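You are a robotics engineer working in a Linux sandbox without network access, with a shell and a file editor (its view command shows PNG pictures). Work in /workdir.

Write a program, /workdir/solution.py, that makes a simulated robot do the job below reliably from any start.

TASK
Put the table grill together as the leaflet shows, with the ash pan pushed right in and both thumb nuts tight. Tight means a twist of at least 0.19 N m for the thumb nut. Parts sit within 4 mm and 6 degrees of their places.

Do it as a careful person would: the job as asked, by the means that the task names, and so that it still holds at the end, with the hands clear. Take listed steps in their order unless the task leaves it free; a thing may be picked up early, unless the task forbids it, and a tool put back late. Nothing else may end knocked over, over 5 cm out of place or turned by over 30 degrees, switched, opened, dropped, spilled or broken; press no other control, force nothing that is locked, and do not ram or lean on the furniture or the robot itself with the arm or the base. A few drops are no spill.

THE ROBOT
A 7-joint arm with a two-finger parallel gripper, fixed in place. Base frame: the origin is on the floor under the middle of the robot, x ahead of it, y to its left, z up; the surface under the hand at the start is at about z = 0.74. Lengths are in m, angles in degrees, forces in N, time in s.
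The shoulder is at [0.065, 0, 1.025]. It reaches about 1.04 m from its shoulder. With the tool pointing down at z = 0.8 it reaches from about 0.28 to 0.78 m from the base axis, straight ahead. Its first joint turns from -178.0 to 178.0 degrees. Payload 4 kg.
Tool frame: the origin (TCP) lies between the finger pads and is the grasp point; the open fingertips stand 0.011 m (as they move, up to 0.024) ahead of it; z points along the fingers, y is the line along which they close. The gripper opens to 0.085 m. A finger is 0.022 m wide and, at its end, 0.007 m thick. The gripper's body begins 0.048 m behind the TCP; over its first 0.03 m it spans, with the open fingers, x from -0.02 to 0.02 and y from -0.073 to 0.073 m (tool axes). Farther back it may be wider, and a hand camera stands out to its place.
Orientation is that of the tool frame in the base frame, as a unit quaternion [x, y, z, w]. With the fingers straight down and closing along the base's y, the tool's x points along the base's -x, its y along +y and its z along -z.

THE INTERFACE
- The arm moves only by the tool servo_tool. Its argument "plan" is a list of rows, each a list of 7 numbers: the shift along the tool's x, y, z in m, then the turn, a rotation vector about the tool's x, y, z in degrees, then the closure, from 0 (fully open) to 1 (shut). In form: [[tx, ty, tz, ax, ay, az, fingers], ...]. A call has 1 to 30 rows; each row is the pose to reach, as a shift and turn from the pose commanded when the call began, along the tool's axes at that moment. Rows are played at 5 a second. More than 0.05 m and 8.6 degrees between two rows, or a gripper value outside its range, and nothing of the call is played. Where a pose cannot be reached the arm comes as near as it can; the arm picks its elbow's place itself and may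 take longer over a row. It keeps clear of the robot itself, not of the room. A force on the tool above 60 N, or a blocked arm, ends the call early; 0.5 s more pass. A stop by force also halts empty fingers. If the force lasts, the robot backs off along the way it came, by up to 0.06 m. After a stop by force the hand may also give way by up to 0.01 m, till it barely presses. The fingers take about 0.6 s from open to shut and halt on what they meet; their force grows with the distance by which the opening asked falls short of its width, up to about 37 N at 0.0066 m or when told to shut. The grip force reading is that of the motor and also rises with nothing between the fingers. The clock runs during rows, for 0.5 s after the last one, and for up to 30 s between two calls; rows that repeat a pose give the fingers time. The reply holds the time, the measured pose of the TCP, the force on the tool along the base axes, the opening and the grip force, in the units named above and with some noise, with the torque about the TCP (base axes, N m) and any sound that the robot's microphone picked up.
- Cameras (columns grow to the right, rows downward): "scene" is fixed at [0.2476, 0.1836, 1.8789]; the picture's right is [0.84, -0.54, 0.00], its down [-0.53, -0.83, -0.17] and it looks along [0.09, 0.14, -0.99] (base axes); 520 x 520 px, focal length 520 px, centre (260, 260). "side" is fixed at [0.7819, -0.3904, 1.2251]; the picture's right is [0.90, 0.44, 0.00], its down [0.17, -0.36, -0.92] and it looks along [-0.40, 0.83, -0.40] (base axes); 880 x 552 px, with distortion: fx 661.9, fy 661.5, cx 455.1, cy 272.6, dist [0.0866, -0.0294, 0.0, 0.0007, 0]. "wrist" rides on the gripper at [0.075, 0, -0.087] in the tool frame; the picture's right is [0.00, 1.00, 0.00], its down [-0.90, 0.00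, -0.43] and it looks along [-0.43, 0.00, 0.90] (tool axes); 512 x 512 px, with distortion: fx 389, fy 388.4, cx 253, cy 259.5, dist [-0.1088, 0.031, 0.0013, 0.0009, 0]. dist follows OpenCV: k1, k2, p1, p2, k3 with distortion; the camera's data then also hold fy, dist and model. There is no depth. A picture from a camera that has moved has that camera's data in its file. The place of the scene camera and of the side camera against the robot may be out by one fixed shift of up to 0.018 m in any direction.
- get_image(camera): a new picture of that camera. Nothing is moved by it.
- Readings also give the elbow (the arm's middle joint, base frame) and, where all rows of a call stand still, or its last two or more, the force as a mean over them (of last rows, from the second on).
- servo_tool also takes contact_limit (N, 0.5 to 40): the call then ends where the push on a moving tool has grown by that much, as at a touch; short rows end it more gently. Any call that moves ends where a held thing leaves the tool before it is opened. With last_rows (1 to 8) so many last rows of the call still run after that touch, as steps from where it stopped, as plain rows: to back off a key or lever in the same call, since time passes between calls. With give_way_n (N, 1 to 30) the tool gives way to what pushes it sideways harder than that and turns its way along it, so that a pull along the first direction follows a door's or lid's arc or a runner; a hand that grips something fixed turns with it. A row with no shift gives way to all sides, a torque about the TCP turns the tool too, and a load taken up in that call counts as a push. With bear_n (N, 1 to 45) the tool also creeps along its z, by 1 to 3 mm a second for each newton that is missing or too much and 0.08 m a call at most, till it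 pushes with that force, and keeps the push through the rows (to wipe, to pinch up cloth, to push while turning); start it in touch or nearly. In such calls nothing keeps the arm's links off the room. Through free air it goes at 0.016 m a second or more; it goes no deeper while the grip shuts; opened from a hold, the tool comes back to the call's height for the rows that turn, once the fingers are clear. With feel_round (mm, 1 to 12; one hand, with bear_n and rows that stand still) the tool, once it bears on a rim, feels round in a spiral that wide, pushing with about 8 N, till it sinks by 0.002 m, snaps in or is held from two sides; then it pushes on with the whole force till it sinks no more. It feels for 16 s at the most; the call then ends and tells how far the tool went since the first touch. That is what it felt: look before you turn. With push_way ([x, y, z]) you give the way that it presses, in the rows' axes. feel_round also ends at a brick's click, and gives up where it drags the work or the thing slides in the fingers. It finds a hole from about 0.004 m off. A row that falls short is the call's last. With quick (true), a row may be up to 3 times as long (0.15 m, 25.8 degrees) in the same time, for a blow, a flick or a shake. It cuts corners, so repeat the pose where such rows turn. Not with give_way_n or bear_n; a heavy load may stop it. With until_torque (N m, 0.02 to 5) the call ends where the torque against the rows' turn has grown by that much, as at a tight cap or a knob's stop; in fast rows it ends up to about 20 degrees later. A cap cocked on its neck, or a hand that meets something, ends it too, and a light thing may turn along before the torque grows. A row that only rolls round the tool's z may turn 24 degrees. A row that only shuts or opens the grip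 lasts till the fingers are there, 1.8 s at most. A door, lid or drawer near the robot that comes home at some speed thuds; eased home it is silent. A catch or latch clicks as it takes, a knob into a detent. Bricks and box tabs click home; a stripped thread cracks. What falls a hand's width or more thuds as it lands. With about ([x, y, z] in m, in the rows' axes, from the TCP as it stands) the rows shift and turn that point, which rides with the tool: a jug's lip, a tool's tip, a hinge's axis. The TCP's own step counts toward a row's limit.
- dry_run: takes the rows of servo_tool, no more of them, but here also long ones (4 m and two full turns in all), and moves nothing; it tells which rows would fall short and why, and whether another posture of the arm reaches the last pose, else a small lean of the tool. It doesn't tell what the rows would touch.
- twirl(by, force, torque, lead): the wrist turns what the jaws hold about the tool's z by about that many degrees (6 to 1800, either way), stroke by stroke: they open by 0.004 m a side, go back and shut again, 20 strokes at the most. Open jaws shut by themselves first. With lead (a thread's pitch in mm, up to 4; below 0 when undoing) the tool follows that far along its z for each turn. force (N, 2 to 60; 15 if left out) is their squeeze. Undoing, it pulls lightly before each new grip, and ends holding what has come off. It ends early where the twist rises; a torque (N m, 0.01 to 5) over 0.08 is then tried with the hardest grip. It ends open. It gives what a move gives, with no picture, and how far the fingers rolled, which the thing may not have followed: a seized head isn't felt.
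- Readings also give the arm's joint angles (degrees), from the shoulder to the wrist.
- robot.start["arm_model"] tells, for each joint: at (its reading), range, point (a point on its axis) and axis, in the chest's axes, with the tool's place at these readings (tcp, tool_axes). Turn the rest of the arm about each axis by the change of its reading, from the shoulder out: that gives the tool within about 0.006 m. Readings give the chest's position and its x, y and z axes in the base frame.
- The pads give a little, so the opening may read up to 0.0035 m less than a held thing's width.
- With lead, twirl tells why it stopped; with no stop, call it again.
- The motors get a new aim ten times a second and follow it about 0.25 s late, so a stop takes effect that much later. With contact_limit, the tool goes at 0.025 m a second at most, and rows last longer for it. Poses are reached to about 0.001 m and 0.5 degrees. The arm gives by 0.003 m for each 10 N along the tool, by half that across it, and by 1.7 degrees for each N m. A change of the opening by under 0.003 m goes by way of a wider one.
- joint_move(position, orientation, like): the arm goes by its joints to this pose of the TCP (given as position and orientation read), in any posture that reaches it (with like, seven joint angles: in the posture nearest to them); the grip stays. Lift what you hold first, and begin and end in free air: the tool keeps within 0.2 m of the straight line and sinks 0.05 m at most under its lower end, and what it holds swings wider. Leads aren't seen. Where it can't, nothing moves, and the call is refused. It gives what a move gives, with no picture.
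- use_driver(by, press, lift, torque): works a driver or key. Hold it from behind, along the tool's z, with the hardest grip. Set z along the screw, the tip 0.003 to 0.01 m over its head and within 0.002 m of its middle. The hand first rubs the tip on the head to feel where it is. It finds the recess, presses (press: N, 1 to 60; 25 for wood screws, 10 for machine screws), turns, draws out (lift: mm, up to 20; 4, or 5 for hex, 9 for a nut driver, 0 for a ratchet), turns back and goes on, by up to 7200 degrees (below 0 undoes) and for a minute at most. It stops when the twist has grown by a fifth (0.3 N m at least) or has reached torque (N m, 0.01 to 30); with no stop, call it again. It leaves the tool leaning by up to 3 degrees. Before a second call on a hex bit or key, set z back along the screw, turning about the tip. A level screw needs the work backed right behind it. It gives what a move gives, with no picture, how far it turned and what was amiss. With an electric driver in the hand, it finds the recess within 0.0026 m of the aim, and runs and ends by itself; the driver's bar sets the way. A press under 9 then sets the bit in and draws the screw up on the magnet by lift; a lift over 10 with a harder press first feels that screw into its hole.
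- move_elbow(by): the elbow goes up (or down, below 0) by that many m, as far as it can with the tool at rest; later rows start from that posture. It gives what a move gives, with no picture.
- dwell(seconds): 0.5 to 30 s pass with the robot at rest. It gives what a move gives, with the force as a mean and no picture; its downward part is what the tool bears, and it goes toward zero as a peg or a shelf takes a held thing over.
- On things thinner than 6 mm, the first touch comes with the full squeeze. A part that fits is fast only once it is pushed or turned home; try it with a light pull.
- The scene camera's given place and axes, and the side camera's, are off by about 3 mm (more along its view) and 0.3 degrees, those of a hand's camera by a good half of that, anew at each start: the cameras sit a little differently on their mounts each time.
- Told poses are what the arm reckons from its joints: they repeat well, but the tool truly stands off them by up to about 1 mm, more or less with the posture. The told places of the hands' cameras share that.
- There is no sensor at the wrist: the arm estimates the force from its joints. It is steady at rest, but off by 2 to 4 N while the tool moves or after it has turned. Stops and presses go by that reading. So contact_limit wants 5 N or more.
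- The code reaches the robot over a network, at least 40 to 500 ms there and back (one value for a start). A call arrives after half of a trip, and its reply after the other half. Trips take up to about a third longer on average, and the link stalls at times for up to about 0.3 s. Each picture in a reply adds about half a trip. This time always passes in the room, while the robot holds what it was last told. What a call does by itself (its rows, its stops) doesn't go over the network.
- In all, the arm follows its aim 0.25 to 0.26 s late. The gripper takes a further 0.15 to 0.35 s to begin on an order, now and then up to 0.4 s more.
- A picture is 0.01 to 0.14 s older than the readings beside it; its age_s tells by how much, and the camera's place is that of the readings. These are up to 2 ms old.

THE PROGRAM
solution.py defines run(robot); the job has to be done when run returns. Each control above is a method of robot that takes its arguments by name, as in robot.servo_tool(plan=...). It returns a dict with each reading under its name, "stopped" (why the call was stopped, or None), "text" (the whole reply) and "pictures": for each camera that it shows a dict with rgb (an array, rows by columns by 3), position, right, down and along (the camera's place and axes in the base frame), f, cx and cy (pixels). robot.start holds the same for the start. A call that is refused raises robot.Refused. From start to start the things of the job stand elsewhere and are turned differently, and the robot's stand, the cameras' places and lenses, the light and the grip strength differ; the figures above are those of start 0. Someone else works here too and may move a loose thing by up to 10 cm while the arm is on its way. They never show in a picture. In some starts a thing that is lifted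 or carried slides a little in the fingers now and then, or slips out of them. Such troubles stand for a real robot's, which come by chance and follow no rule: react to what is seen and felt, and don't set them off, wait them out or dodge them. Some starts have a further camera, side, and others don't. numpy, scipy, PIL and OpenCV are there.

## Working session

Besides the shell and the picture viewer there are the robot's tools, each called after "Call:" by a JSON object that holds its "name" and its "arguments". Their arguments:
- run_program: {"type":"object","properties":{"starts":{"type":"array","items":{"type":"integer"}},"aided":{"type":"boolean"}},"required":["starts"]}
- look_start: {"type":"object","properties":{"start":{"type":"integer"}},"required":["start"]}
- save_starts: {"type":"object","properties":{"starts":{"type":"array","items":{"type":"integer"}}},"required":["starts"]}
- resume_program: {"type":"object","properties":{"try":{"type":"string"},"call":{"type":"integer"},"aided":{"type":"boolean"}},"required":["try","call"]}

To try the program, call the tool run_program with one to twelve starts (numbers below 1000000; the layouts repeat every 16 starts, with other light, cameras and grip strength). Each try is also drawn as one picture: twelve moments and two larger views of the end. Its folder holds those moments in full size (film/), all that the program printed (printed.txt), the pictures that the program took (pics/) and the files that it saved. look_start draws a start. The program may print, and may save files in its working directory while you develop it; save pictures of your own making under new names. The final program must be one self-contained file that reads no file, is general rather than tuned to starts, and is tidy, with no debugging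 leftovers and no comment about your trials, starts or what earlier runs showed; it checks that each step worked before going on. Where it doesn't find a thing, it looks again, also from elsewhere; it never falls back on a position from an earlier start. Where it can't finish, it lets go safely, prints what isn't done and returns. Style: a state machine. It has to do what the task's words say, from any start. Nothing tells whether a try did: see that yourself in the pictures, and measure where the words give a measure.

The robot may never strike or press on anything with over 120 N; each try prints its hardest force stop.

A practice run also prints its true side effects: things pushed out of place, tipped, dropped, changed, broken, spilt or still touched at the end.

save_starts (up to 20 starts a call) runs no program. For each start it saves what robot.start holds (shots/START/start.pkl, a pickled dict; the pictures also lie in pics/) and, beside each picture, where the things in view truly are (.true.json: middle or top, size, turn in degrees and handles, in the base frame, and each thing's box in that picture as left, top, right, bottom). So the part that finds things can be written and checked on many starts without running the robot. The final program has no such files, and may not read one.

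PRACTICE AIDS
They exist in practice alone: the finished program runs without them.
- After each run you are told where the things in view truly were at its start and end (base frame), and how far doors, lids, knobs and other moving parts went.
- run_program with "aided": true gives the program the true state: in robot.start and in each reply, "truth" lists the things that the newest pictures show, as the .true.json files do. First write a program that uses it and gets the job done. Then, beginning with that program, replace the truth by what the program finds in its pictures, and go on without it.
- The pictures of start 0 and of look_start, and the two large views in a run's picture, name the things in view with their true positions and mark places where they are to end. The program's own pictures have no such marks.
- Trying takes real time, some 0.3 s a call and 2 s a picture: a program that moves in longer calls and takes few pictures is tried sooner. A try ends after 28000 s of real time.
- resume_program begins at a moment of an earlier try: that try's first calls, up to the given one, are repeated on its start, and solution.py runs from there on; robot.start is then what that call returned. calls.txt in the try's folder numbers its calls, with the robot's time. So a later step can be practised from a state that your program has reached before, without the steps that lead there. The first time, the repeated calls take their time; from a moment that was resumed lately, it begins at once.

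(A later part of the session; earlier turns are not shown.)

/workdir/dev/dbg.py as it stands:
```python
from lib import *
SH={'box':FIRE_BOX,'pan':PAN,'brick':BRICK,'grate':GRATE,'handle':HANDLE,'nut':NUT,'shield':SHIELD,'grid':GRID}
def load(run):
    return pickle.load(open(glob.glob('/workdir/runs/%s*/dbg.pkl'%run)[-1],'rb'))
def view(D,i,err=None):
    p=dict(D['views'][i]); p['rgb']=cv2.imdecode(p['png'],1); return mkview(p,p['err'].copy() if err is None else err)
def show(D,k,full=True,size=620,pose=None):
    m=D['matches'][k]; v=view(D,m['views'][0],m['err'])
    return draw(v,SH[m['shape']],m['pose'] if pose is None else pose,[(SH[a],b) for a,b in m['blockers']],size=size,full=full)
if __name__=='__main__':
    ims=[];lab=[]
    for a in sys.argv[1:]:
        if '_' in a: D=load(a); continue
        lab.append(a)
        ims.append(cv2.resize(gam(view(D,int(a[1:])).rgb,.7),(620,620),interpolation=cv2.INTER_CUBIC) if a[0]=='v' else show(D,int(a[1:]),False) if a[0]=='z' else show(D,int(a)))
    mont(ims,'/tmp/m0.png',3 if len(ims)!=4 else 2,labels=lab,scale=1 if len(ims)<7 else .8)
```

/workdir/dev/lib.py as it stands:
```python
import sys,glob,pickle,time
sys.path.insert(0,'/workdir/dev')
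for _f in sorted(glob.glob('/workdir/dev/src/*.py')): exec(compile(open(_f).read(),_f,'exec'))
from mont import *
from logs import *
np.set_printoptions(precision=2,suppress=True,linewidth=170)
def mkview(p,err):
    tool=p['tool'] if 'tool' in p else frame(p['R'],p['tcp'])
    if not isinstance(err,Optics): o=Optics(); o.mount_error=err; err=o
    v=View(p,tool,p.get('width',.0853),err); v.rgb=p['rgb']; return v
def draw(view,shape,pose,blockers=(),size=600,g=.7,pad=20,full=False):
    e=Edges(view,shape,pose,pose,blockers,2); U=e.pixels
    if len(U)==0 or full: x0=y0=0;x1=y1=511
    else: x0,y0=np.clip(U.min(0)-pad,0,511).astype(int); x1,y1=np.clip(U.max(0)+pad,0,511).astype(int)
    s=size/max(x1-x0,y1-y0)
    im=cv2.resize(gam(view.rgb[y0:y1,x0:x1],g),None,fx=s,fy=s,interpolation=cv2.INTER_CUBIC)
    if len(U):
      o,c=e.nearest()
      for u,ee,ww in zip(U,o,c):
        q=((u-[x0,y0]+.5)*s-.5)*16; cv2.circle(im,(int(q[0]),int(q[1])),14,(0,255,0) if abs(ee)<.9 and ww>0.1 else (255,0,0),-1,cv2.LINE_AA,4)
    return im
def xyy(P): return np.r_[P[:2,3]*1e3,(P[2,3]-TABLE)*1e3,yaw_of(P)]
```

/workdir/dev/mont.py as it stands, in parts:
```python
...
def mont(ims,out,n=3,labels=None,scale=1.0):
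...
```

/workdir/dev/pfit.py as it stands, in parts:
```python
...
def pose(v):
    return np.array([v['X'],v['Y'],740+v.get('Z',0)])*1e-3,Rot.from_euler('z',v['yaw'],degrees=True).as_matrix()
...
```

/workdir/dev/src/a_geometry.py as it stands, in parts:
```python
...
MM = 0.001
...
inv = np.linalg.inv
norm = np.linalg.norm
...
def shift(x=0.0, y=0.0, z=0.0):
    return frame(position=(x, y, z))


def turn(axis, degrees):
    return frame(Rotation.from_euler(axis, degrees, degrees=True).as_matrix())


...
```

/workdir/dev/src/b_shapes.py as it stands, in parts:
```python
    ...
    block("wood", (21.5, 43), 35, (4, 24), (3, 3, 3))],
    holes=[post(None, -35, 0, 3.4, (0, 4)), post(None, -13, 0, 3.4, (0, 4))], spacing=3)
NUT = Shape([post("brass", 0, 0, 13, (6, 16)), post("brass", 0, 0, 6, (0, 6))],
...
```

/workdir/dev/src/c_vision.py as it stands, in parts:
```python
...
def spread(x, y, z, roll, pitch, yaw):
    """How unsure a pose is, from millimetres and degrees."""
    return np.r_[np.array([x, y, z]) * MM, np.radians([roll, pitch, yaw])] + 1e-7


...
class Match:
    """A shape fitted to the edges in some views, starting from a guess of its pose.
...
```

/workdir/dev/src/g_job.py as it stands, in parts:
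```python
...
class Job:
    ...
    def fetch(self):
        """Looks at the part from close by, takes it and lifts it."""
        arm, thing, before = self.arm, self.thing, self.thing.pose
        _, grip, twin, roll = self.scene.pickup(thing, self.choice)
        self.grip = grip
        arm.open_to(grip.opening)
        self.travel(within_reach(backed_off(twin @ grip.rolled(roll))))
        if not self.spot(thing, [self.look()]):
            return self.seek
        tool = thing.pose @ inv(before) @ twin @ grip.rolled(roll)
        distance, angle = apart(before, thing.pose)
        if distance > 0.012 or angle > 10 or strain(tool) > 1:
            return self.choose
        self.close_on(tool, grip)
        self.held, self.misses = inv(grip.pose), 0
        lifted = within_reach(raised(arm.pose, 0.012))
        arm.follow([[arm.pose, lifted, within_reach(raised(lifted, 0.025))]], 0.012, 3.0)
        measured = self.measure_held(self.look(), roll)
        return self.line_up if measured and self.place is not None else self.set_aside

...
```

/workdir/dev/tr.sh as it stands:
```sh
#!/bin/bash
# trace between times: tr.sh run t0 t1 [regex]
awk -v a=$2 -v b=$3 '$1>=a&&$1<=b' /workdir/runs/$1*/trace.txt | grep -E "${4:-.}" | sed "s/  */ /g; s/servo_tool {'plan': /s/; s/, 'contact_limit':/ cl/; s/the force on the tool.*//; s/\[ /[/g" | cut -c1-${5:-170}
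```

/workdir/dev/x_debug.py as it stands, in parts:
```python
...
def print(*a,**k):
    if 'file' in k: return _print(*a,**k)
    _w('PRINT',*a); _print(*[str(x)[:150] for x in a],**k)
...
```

```bash
cd /workdir/dev; ./tr.sh 009_start34 492 545 "cl|view|STATE|match" 150 | sed 's/place.*//' ; echo; ./tr.sh 009_start34 600 624 "cl|view|STATE|match" 150| sed 's/place.*//'
```

```text
 492.7 view 55 TRUE grill handle [0.41, 0.555, 0.862] 81.0 12 [0.841, 0.883] mine [414.3 554.2 857. ]
 492.7 match 151 box v [55] q0.79 n221 d [-0.08 0.34 0.03 -0. 0. -0.02] at [385.63 409.34 740.03 80.77]
 492.7 match 152 handle v [55] q0.55 n156 d [0.91 0.44 0.22 -0.85 -0.31 -0.24] at [408.59 553.43 845.25 80.53]
 492.7 match 153 handle v [55] q0.41 n159 d [-1.68 -0.24 0.04 -0.45 0.16 -0.09] at [408.85 550.77 855.08 80.68]
 492.7 match 154 handle v [55] q0.58 n160 d [-0.32 -0.11 0.66 0.09 1.07 0.33] at [409.02 552.64 851.71 81.1 ]
 492.7 match 155 handle v [55] q0.39 n146 d [-1.17 0.15 -0.04 0.65 -0.27 -0.74] at [408.48 550.93 850.81 80.02]
 492.7 match 156 handle v [55] q0.48 n182 d [-1.7 -0.99 0.8 0.64 0.48 -0.21] at [408.93 550.73 851.97 80.48]
 492.7 match 157 handle v [55] q0.49 n181 d [-1.68 1.1 1.12 -1.52 -0.17 -0.23] at [408.24 550.87 852.3 80.52]
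 492.7 STATE choose handle 
 492.7 STATE plan_step handle 
 492.7 STATE fetch handle 
 498.2 view 56 TRUE grill handle [0.083, 0.516, 0.752] 118.0 0 [0.74, 0.764] mine [73. 520.8 752. ]
 498.2 match 158 handle v [56] q0.74 n163 merit 1.22 d [0.33 -0.18 -0. -0. 0. -2.01] at [82.29 516.35 740. 117.99]
 508.3 view 57 TRUE grill handle [0.082, 0.516, 0.789] 118.0 0 [0.777, 0.801] mine [72.3 521.2 789.4]
 508.3 match 159 handle v [57] q0.75 n158 d [0.51 0.43 0.45 0.06 -0.1 0.07] at [81.38 515.58 776.83 117.92]
 508.3 STATE line_up handle 
 517.4 view 58 TRUE grill handle [0.361, 0.266, 0.884] -99.0 0 [0.872, 0.896] mine [356.7 264.6 884.1]
 517.4 match 160 handle v [58] q0.42 n153 d [-1.48 0.14 0.38 -0.07 4.98 -0.21] at [361.72 265.83 874.54 -98.77]
 517.4 match 161 handle v [58] q0.42 n148 d [4.71 -0.12 -6.84 0.02 1.57 0.01] at [361.17 263.18 867.56 -99.07]
 517.4 match 162 handle v [58] q0.45 n147 d [1.03 -0. -2.08 0.11 5.52 -0.03] at [361.59 265.48 870.56 -98.97]
 517.4 match 163 handle v [58] q0.48 n158 d [-1.48 -0.06 0.38 0.02 5. -0.03] at [361.61 265.85 874.56 -98.94]
 517.4 match 164 handle v [58] q0.45 n163 d [-1.72 -0.12 0.62 0. -5.19 -0.05] at [361.55 265.96 875.39 -98.92]
 517.4 match 165 handle v [58] q0.33 n158 d [-2.86 0.09 0.85 0.02 -3.34 0.02] at [361.82 266.2 883.57 -98.96]
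 517.4 match 166 box v [58] q0.86 n150 d [0.61 -0.13 -0. -0. 0. 0.07] at [385.85 409.92 740. 80.84]
 522.1 view 59 TRUE grill handle [0.362, 0.268, 0.882] -99.0 5 [0.866, 0.897] mine [357.1 264.8 884. ]
 522.1 match 167 handle v [59] q0.48 n153 d [0.51 0.09 -0.05 -0.16 0.44 -0.08] at [362.43 267.23 872.37 -99.28]
 522.1 match 168 handle v [59] q0.43 n144 d [3.04 -0.2 -2.48 -0.16 1.55 0.04] at [361.33 262.23 863.56 -99.28]
 522.1 match 169 handle v [59] q0.55 n152 d [2.37 -0.25 -1.57 -0.09 3.2 0.03] at [362.01 266.64 868.92 -99.35]
 522.1 match 170 handle v [59] q0.47 n153 d [0.7 0.05 -0.22 -0.12 0.17 -0.02] at [362.43 267.36 872.38 -99.34]
 522.1 match 171 handle v [59] q0.31 n154 d [-1.36 -0.12 1.24 -0.14 -3.54 0.02] at [362.23 266.91 875.73 -99.42]
 522.1 match 172 handle v [59] q0.27 n156 d [-0.14 0.08 -1.44 -0.09 -3.96 0.02] at [362.91 269.47 885.08 -99.5 ]
 522.1 match 173 box v [59] q0.65 n85 d [0.13 0.11 0.12 -0. -0. -0.03] at [385.76 410.07 740.12 80.81]
 526.1 STATE lower_in handle 
 529.3 STATE back_out handle 
 531.0 STATE line_up handle 
 531.0 view 60 TRUE grill handle [0.361, 0.268, 0.881] -99.0 6 [0.865, 0.898] mine [356.8 265.7 884.4]
 531.0 match 174 handle v [60] q0.45 n153 d [-0.08 -0.02 0.11 -0.03 1.38 -0.05] at [361.93 267.57 873.08 -99.14]
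 531.0 match 175 handle v [60] q0.36 n144 d [2.33 0.08 -2.34 -0.26 0.93 0.06] at [361.21 261.77 863.35 -99.27]
 531.0 match 176 handle v [60] q0.43 n143 d [-1.89 0.08 2.37 -0.06 0.54 0.01] at [361.11 261.78 864.29 -99.18]
 531.0 match 177 handle v [60] q0.46 n153 d [-0.08 -0.05 0.11 -0.01 1.41 -0.03] at [361.91 267.58 873.1 -99.17]
 531.0 match 178 handle v [60] q0.33 n153 d [-1.79 -0.16 1.62 -0.1 -6.63 -0.04] at [361.64 266.62 873.99 -99.14]
 531.0 match 179 handle v [60] q0.26 n156 d [-0.63 0.02 -1.14 0.02 -3.96 -0.01] at [362.38 269.79 885.27 -99.21]
 531.0 match 180 box v [60] q0.67 n85 d [-0.16 0.05 0.03 -0. 0. -0.04] at [385.68 409.92 740.03 80.78]
 535.1 STATE lower_in handle 
 538.2 STATE back_out handle 
 539.6 STATE line_up handle 
 539.6 view 61 TRUE grill handle [0.361, 0.267, 0.881] -99.0 7 [0.864, 0.898] mine [356.7 265.4 884.6]
 539.6 match 181 handle v [61] q0.41 n153 d [-0.06 0.13 -0.09 -0.01 0.45 0.19] at [362.03 267.09 872.93 -99.25]
 539.6 match 182 handle v [61] q0.38 n147 d [3.28 -0.14 -3.24 -0.09 1.66 0.01] at [360.98 262.95 864.56 -99.01]
 539.6 match 183 handle v [61] q0.44 n149 d [1.57 -0.21 -1.3 -0.22 1.31 0.05] at [361.41 265.6 868.11 -99.09]
 539.6 match 184 handle v [61] q0.44 n153 d [-0.6 0.17 0.42 -0.1 1.31 0.07] at [361.96 266.71 872.95 -99.13]
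 539.6 match 185 handle v [61] q0.41 n154 d [-0.66 -0.18 0.16 -0.23 -6.32 -0.08] at [361.69 267.7 875.67 -98.94]
 539.6 match 186 handle v [61] q0.27 n157 d [-0.39 0. -1.78 -0.04 -4.42 -0. ] at [362.29 269.88 885.74 -99.08]
 539.6 match 187 box v [61] q0.58 n67 d [0.1 -0.14 -0.16 -0. -0. 0.04] at [385.83 410. 739.84 80.82]
 543.8 STATE lower_in handle 

 605.6 view 69 TRUE grill handle [0.465, 0.179, 0.789] -20.0 0 [0.777, 0.801] mine [469.2 169.2 789.2]
 605.6 match 215 handle v [69] q0.75 n158 d [0.38 -0.43 -0.09 0.2 -0.2 0. ] at [465.15 178.72 777.2 -20.04]
 605.6 STATE line_up handle 
 611.8 view 70 TRUE grill handle [0.363, 0.266, 0.884] -99.0 0 [0.871, 0.896] mine [358.4 265.1 883.6]
 611.8 match 216 handle v [70] q0.85 n153 d [-0.76 -0.11 -0.12 -0.09 1.22 -0.17] at [363.36 266.36 872.4 -99.07]
 611.8 match 217 box v [70] q0.82 n155 d [0.04 0.04 0.09 -0. 0. 0.03] at [385.83 409.87 740.09 80.87]
 615.5 STATE lower_in handle 
 618.8 view 71 TRUE grill handle [0.363, 0.267, 0.858] -99.0 1 [0.846, 0.871] mine [357.4 265.5 859.4]
 618.8 match 218 handle v [71] q0.81 n159 d [0.17 0.35 0.2 0. -0.01 0.21] at [362.86 267.16 847.15 -99.05]
 618.8 STATE release handle 
 622.2 STATE inspect handle 
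 623.5 view 72 TRUE grill handle [0.363, 0.265, 0.862] -99.0 12 [0.841, 0.882] mine [357.7 265. 857.1]
 623.5 match 219 box v [72] q0.75 n155 d [-0.11 -0.03 -0.15 -0. -0. -0.06] at [385.85 409.76 739.85 80.81]
 623.5 match 220 handle v [72] q0.54 n150 d [1.65 0.55 -0.94 -1.29 0.89 -0.73] at [362.97 264.9 843.91 -99.93]
 623.5 match 221 handle v [72] q0.50 n159 d [1.41 -0.19 -0.45 0.53 1.1 -0.4 ] at [362.27 265.25 854.4 -99.59]
 623.5 match 222 handle v [72] q0.58 n161 d [-0.15 -0.04 0.87 0.27 0.34 -0.04] at [362.59 266.24 851.71 -99.23]
 623.5 match 223 handle v [72] q0.30 n146 d [-1.7 -0.32 -0.48 0.25 0.07 0.66] at [362.7 268.68 850.12 -98.52]
 623.5 match 224 handle v [72] q0.41 n182 d [-2.12 -1.01 1.16 0.18 0.18 -0.47] at [362.75 268.76 852.13 -99.68]
 623.5 match 225 handle v [72] q0.48 n181 d [1.6 1.15 1.23 -1.36 -0.33 -0.51] at [362.84 264.97 852.23 -99.75]
 623.5 STATE choose handle 
 623.5 STATE plan_step handle 
 623.5 STATE fetch thumb nut 
```

```bash
cd /workdir/dev; python3 dbg.py 009_start34 z159 z160 z167 z216 z220 z222; ./tr.sh 008_start37 513 560 "view|match" 150
```

```text
 513.6 view 53 TRUE grill handle [0.422, 0.463, 0.789] 135.0 0 [0.777, 0.801] mine [416. 470.1 789.6]
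 513.6 match 80 handle v [53] q0.77 n118 d [0.29 -0.46 -0.31 -0.54 0.14 -0.52] at [423.68 463.39 778.19 135.03]
 522.2 view 54 TRUE grill handle [0.632, 0.218, 0.883] 18.0 0 [0.871, 0.895] mine [635.7 225.8 883.7]
 522.2 match 81 handle v [54] q0.51 n119 d [1.06 0.04 -1.58 -0.13 -0.09 -0.27] at [632.74 214.63 873.42 18.44]
 522.2 match 82 box v [54] q0.59 n163 d [-1.58 -3.77 0.56 -0. -0. -0.16] at [494.97 166.26 740.56 18.15]
 531.6 view 55 TRUE grill handle [0.63, 0.215, 0.883] 17.0 1 [0.87, 0.895] mine [634.4 221.4 884.9]
 531.6 match 83 handle v [55] q0.49 n119 d [0.16 -0.07 -0.68 -0.07 -0.04 -0.19] at [631.24 211.26 873.6 18.22]
 531.6 match 84 box v [55] q0.60 n155 d [-0.21 -0.3 0.52 -0. -0. 0.03] at [494.86 165.92 740.52 18.18]
 538.4 view 56 TRUE grill handle [0.63, 0.215, 0.881] 18.0 0 [0.869, 0.894] mine [634.8 221.3 884.3]
 538.4 match 85 handle v [56] q0.54 n119 d [0.17 0.02 -0. 0.04 0.19 -0.09] at [631.61 211.04 872.29 18.47]
 538.4 match 86 box v [56] q0.60 n152 d [0.12 -0.24 0.58 -0. -0. 0.08] at [495.05 165.73 740.58 18.27]
 548.3 view 57 TRUE grill handle [0.633, 0.216, 0.881] 17.0 1 [0.869, 0.894] mine [637. 222.2 884.6]
 548.3 match 87 handle v [57] q0.50 n120 d [-0.11 -0.01 0.04 0.06 0.05 0. ] at [633.75 212.48 872.46 17.89]
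 548.3 match 88 box v [57] q0.55 n156 d [-0.09 0.06 0.5 -0. -0. 0.03] at [494.95 165.76 740.5 18.29]
 554.5 view 58 TRUE grill handle [0.63, 0.215, 0.882] 17.0 0 [0.869, 0.894] mine [634.8 221. 884.3]
 554.5 match 89 handle v [58] q0.51 n119 d [0.07 -0.05 -0.45 -0.08 -0.04 0.01] at [631.54 210.93 872.87 18.29]
 554.5 match 90 box v [58] q0.60 n152 d [0.01 -0.16 0.83 -0. -0. 0.03] at [495.01 165.61 740.83 18.32]
 559.4 view 59 TRUE grill handle [0.631, 0.216, 0.881] 17.0 1 [0.869, 0.894] mine [635.8 222.1 884.6]
 559.4 match 91 handle v [59] q0.49 n119 d [0.17 0.05 0.34 -0.01 0.24 0.07] at [632.51 211.97 872.26 18.22]
 559.4 match 92 box v [59] q0.61 n155 d [0.15 0.2 0.42 -0. -0. -0.06] at [495.08 165.85 740.42 18.27]
```

View /tmp/m0.png

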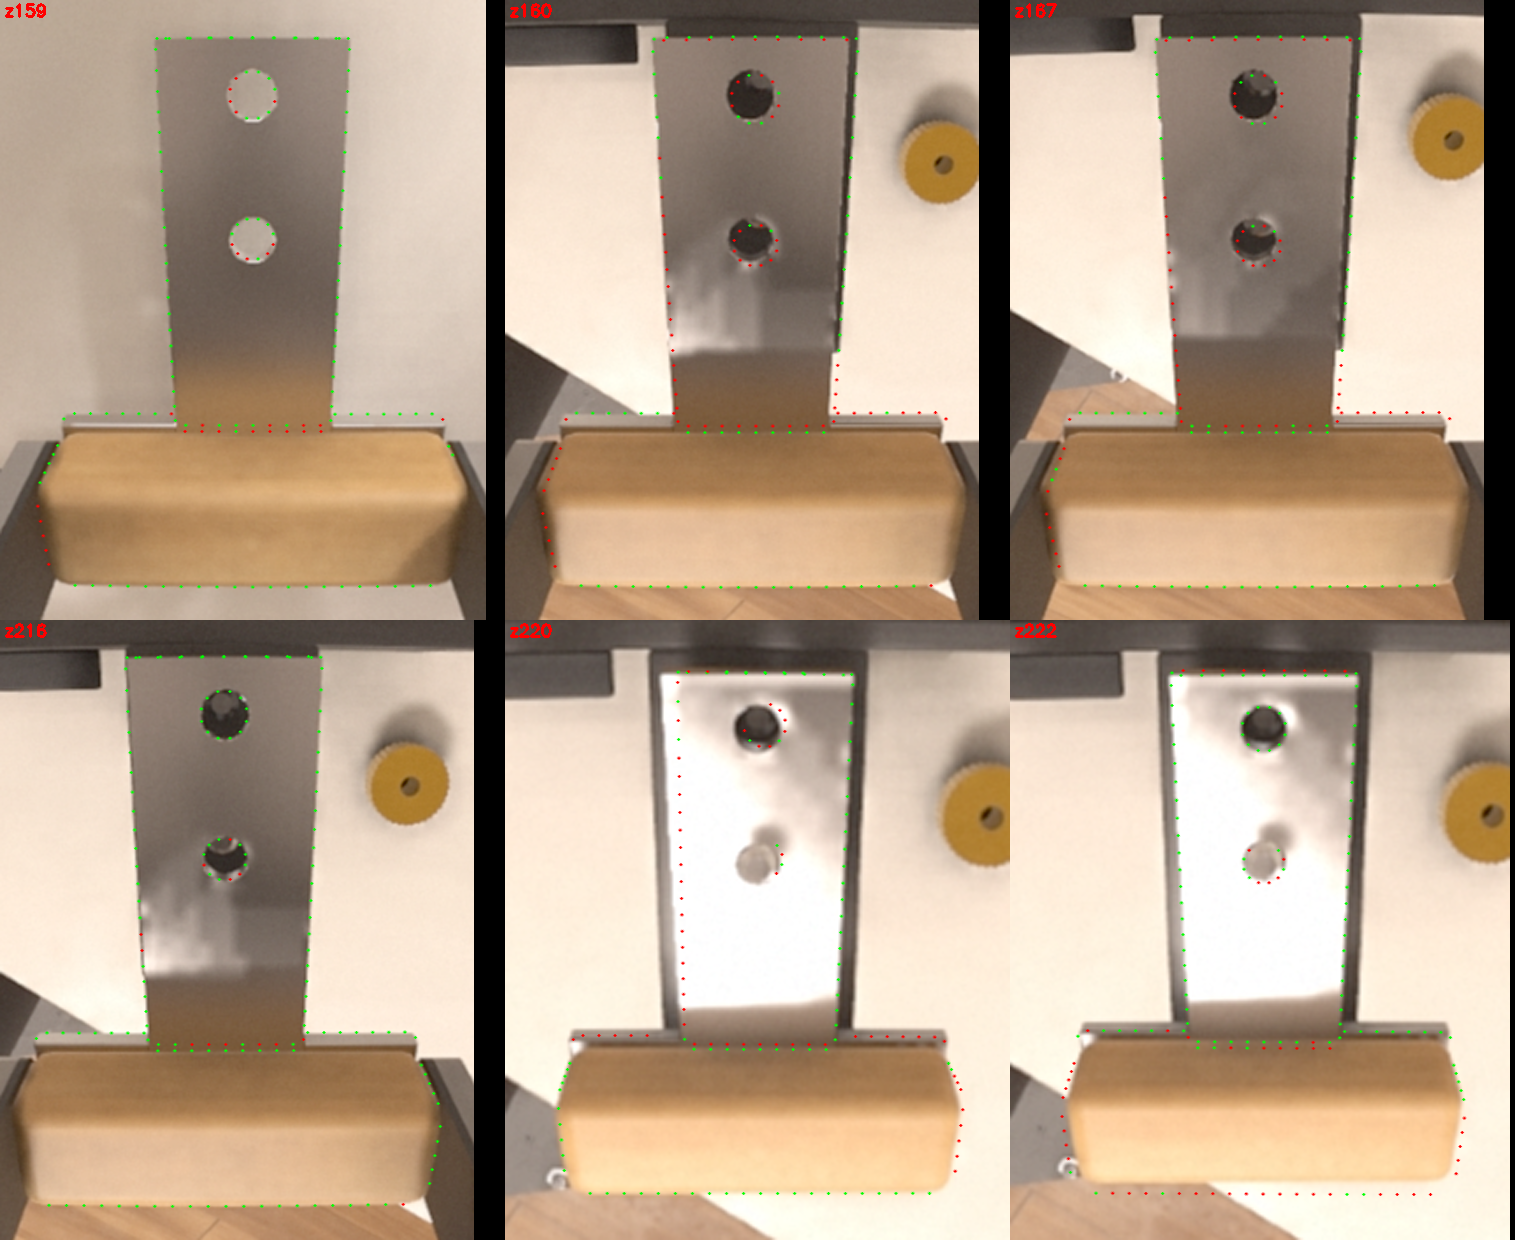

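```bash
cd /workdir/dev; sed -i 's/post(None, -35, 0, 3.4, (0, 4)), post(None, -13, 0, 3.4, (0, 4))/post(None, -35, 0, 3.8, (0, 4)), post(None, -13, 0, 3.8, (0, 4))/' src/b_shapes.py
cat > t10.py <<'EOF'
from dbg import *
def fit_in_fingers(shape,guess,view,pads,loose,blockers):
    def fit(pitch,side,unsure):
        return Match(shape,pads@turn('y',pitch)@shift(y=side*MM)@inv(pads)@guess,[view],unsure,pads,blockers)
    steady=spread(0.4,0.3,0.4,min(loose,0.3),0.5,min(loose,.3))
    M=[fit(0,0,steady),fit(0,0,spread(2.2,0.3,2.2,loose,3,min(loose,0.6)))]
    if max(m.quality for m in M)<0.65:
        M+=[fit(0,s,steady) for s in (-.6,.6)]
        M+=[fit(p,0,spread(5,0.3,5,loose,3,0.2)) for p in (-24,-12,0,12,24)]
    return M
if __name__=='__main__':
  for run in sys.argv[1:]:
    D=load(run); last=None; held=None
    for k,m in enumerate(D['matches']):
        if m['about'] is None or m['state'] not in('fetch','line_up','lower_in','set_aside') or m['unsure'][2]<1e-3 or m['views'][0]==last or abs(m['about'][2,2]+1)>.5: continue
        last=m['views'][0]; v=view(D,last,m['err']); shape=SH[m['shape']]
        first=m['state']=='fetch'
        if first or held is None: held=inv(v.tool)@m['guess']; print('\n%s %s'%(run[-2:],m['shape']),end=': ')
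        M=fit_in_fingers(shape,v.tool@held,v,m['about'],np.degrees(m['unsure'][3]) if first else .3,[(SH[a],b) for a,b in m['blockers']])
        b=max(M,key=lambda x:x.quality+0.05*(x is M[0])*(not first)); held=inv(v.tool)@b.pose
        T=D['views'][last]['truth']; t=min(T,key=lambda t:norm(np.array(t['centre'])-b.pose[:3,3]-[0,0,shape.corners[...,2].max()/2]))
        tt=[x for kk,x in t.items() if 'tilt' in kk or 'tip' in kk]
        print('[%d:%.2f/%.2f>%d %.2f t%.0f/%s]'%(k,M[0].quality,M[1].quality,M.index(b),b.quality,np.degrees(np.arccos(min(1,b.pose[2,2]))),tt[0] if tt else '?'),end='')
EOF
timeout 500 python3 t10.py 009_start34 009_start42 008_start32 008_start46 | cut -c1-330
```

```text
34 handle: [36:0.79/0.80>1 0.80 t0/0][37:0.82/0.82>0 0.82 t0/0]
34 pan: [41:0.47/0.61>3 0.73 t0/0][42:0.72/0.75>0 0.72 t0/1]
34 brick: [49:0.68/0.70>1 0.70 t0/0][50:0.78/0.83>1 0.83 t1/1][52:0.75/0.79>0 0.75 t0/1]
34 brick: [61:0.60/0.64>1 0.64 t0/0][62:0.66/0.66>0 0.66 t0/0]
34 brick: [65:0.73/0.79>1 0.79 t1/0][66:0.81/0.82>0 0.81 t0/1][68:0.76/0.78>0 0.76 t1/1]
34 grate: [77:0.63/0.63>5 0.70 t1/0][78:0.60/0.59>0 0.60 t2/0][80:0.55/0.61>6 0.61 t1/1]
34 handle: [89:0.81/0.81>1 0.81 t1/1][90:0.72/0.72>0 0.72 t0/0][92:0.75/0.77>0 0.75 t0/0][107:0.66/0.70>0 0.66 t1/1][109:0.73/0.76>0 0.73 t1/1][124:0.27/0.63>6 0.67 t1/1][126:0.77/0.78>0 0.77 t1/0][141:0.37/0.56>1 0.56 t3/4][148:0.69/0.65>0 0.69 t3/4][150:0.65/0.75>1 0.75 t5/4]
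34 handle: [159:0.80/0.80>1 0.80 t0/0][160:0.76/0.45>0 0.76 t0/0][167:0.76/0.76>0 0.76 t4/5][174:0.74/0.79>1 0.79 t5/6][181:0.78/0.76>0 0.78 t6/7][188:0.80/0.79>0 0.80 t6/7][195:0.77/0.77>0 0.77 t8/9][202:0.75/0.77>0 0.75 t7/8][209:0.81/0.80>0 0.81 t5/4][211:0.78/0.78>0 0.78 t0/0][213:0.79/0.80>0 0.79 t0/0]
34 handle: [215:0.80/0.79>0 0.80 t0/0][216:0.69/0.78>1 0.78 t1/0][218:0.79/0.78>0 0.79 t0/1]
34 nut: [227:0.73/0.73>0 0.73 t0/0][228:0.65/0.70>1 0.70 t1/0]
34 nut: [244:0.76/0.76>1 0.76 t0/0][245:0.78/0.77>0 0.78 t0/0]
34 nut: [247:0.60/0.60>3 0.61 t0/0][248:0.78/0.77>0 0.78 t1/1]
42 handle: [36:0.54/0.53>3 0.62 t0/0][37:0.39/0.33>2 0.65 t0/0]
42 pan: [46:0.39/0.70>1 0.70 t0/0][47:0.53/0.49>4 0.70 t24/1]
42 brick: [53:0.68/0.68>0 0.68 t0/0][54:0.53/0.66>1 0.66 t1/0][56:0.54/0.60>6 0.62 t0/1]
42 brick: [66:0.23/0.49>6 0.50 t1/1][72:0.57/0.60>0 0.57 t0/1][74:0.54/0.56>5 0.62 t11/1]
42 grate: [83:0.52/0.55>5 0.57 t1/0][84:0.55/0.56>0 0.55 t1/1][86:0.50/0.54>0 0.50 t1/0]
42 handle: [95:0.79/0.79>1 0.79 t0/0][96:0.65/0.55>0 0.65 t0/0][98:0.62/0.70>1 0.70 t1/0]
42 handle: [118:0.77/0.77>1 0.77 t0/0][119:0.66/0.52>0 0.66 t0/0][121:0.72/0.72>0 0.72 t0/1][123:0.72/0.72>0 0.72 t0/0][125:0.73/0.72>0 0.73 t0/0][127:0.73/0.73>0 0.73 t1/1][129:0.67/0.70>0 0.67 t0/1][131:0.74/0.76>0 0.74 t0/1]
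42 handle: [133:0.80/0.80>1 0.80 t0/0][134:0.61/0.61>0 0.61 t0/0][136:0.59/0.60>0 0.59 t2/2][138:0.63/0.62>0 0.63 t1/0][140:0.60/0.61>0 0.60 t0/0][142:0.58/0.72>1 0.72 t1/0][144:0.66/0.66>0 0.66 t1/0][146:0.50/0.78>1 0.78 t1/1]
42 handle: [148:0.79/0.80>1 0.80 t0/0][149:0.59/0.59>3 0.66 t0/0][151:0.60/0.63>0 0.60 t0/0][153:0.59/0.67>1 0.67 t1/0][155:0.64/0.62>0 0.64 t1/1][157:0.66/0.67>0 0.66 t1/0][159:0.52/0.39>2 0.61 t1/0][166:0.66/0.79>1 0.79 t1/1]
42 handle: [173:0.76/0.77>1 0.77 t0/0][174:0.67/0.67>0 0.67 t0/0][176:0.59/0.69>1 0.69 t1/0]
32 pan: [30:0.54/0.67>1 0.67 t1/1][37:0.37/0.29>0 0.37 t13/1][43:0.17/0.32>3 0.43 t12/0][49:0.17/0.25>5 0.31 t2/1][55:0.01/0.12>7 0.21 t15/0][61:0.21/0.29>6 0.31 t5/0][67:0.05/0.05>7 0.28 t32/13][76:0.22/0.23>8 0.36 t55/3][83:0.13/0.14>6 0.23 t57/2][85:0.13/0.20>6 0.25 t57/2][87:0.25/0.27>0 0.25 t57/2][89:0.21/0.22>0 0.21 t57/1]
46 pan: [28:0.54/0.57>4 0.64 t23/0][30:0.62/0.62>0 0.62 t23/1][37:0.35/0.36>7 0.46 t13/1][43:0.35/0.52>1 0.52 t12/0][49:0.14/0.09>5 0.30 t0/0][55:0.12/0.21>5 0.29 t9/0][61:0.10/0.16>6 0.24 t6/0][67:0.46/0.43>0 0.46 t5/0][73:0.10/0.11>5 0.27 t15/13][80:0.09/0.09>8 0.26 t5/0][86:0.11/0.18>7 0.22 t20/0][88:0.18/0.21>6 0.25 t21/0]
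```

```bash
cd /workdir/dev; cat > z.py <<'EOF'
from t10 import *
ims=[];lab=[]
for run,k in (('009_start42',47),('009_start42',74),('009_start42',66)):
    D=load(run); m=D['matches'][k]; v=view(D,m['views'][0],m['err']); B=[(SH[a],b) for a,b in m['blockers']]
    M=fit_in_fingers(SH[m['shape']],m['guess'],v,m['about'],.6,B)
    print(k,[(round(x.quality,2),x.count,int(np.degrees(np.arccos(x.pose[2,2])))) for x in M])
    b=max(M,key=lambda x:x.quality)
    for x in (M[1],b): ims.append(draw(v,SH[m['shape']],x.pose,B,size=520,full=True)); lab.append('%d %.2f'%(k,x.quality))
mont(ims[::2]+ims[1::2],'/tmp/m0.png',3,labels=lab[::2]+lab[1::2])
EOF
python3 z.py
```

```text
47 [(np.float64(0.53), 68, 0), (np.float64(0.55), 68, 0), (np.float64(0.57), 63, 0), (np.float64(0.45), 64, 0), (np.float64(0.67), 34, 23), (np.float64(0.37), 78, 8), (np.float64(0.52), 68, 0), (np.float64(0.55), 62, 6), (np.float64(0.24), 34, 21)]
74 [(np.float64(0.51), 81, 0), (np.float64(0.54), 80, 0), (np.float64(0.54), 81, 0), (np.float64(0.48), 78, 0), (np.float64(0.28), 77, 22), (np.float64(0.66), 72, 10), (np.float64(0.51), 80, 0), (np.float64(0.33), 98, 10), (np.float64(0.27), 106, 21)]
66 [(np.float64(0.23), 87, 8), (np.float64(0.25), 86, 8), (np.float64(0.18), 87, 8), (np.float64(0.25), 87, 8), (np.float64(0.2), 58, 25), (np.float64(0.36), 85, 14), (np.float64(0.26), 87, 8), (np.float64(0.15), 89, 14), (np.float64(0.18), 88, 24)]
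```

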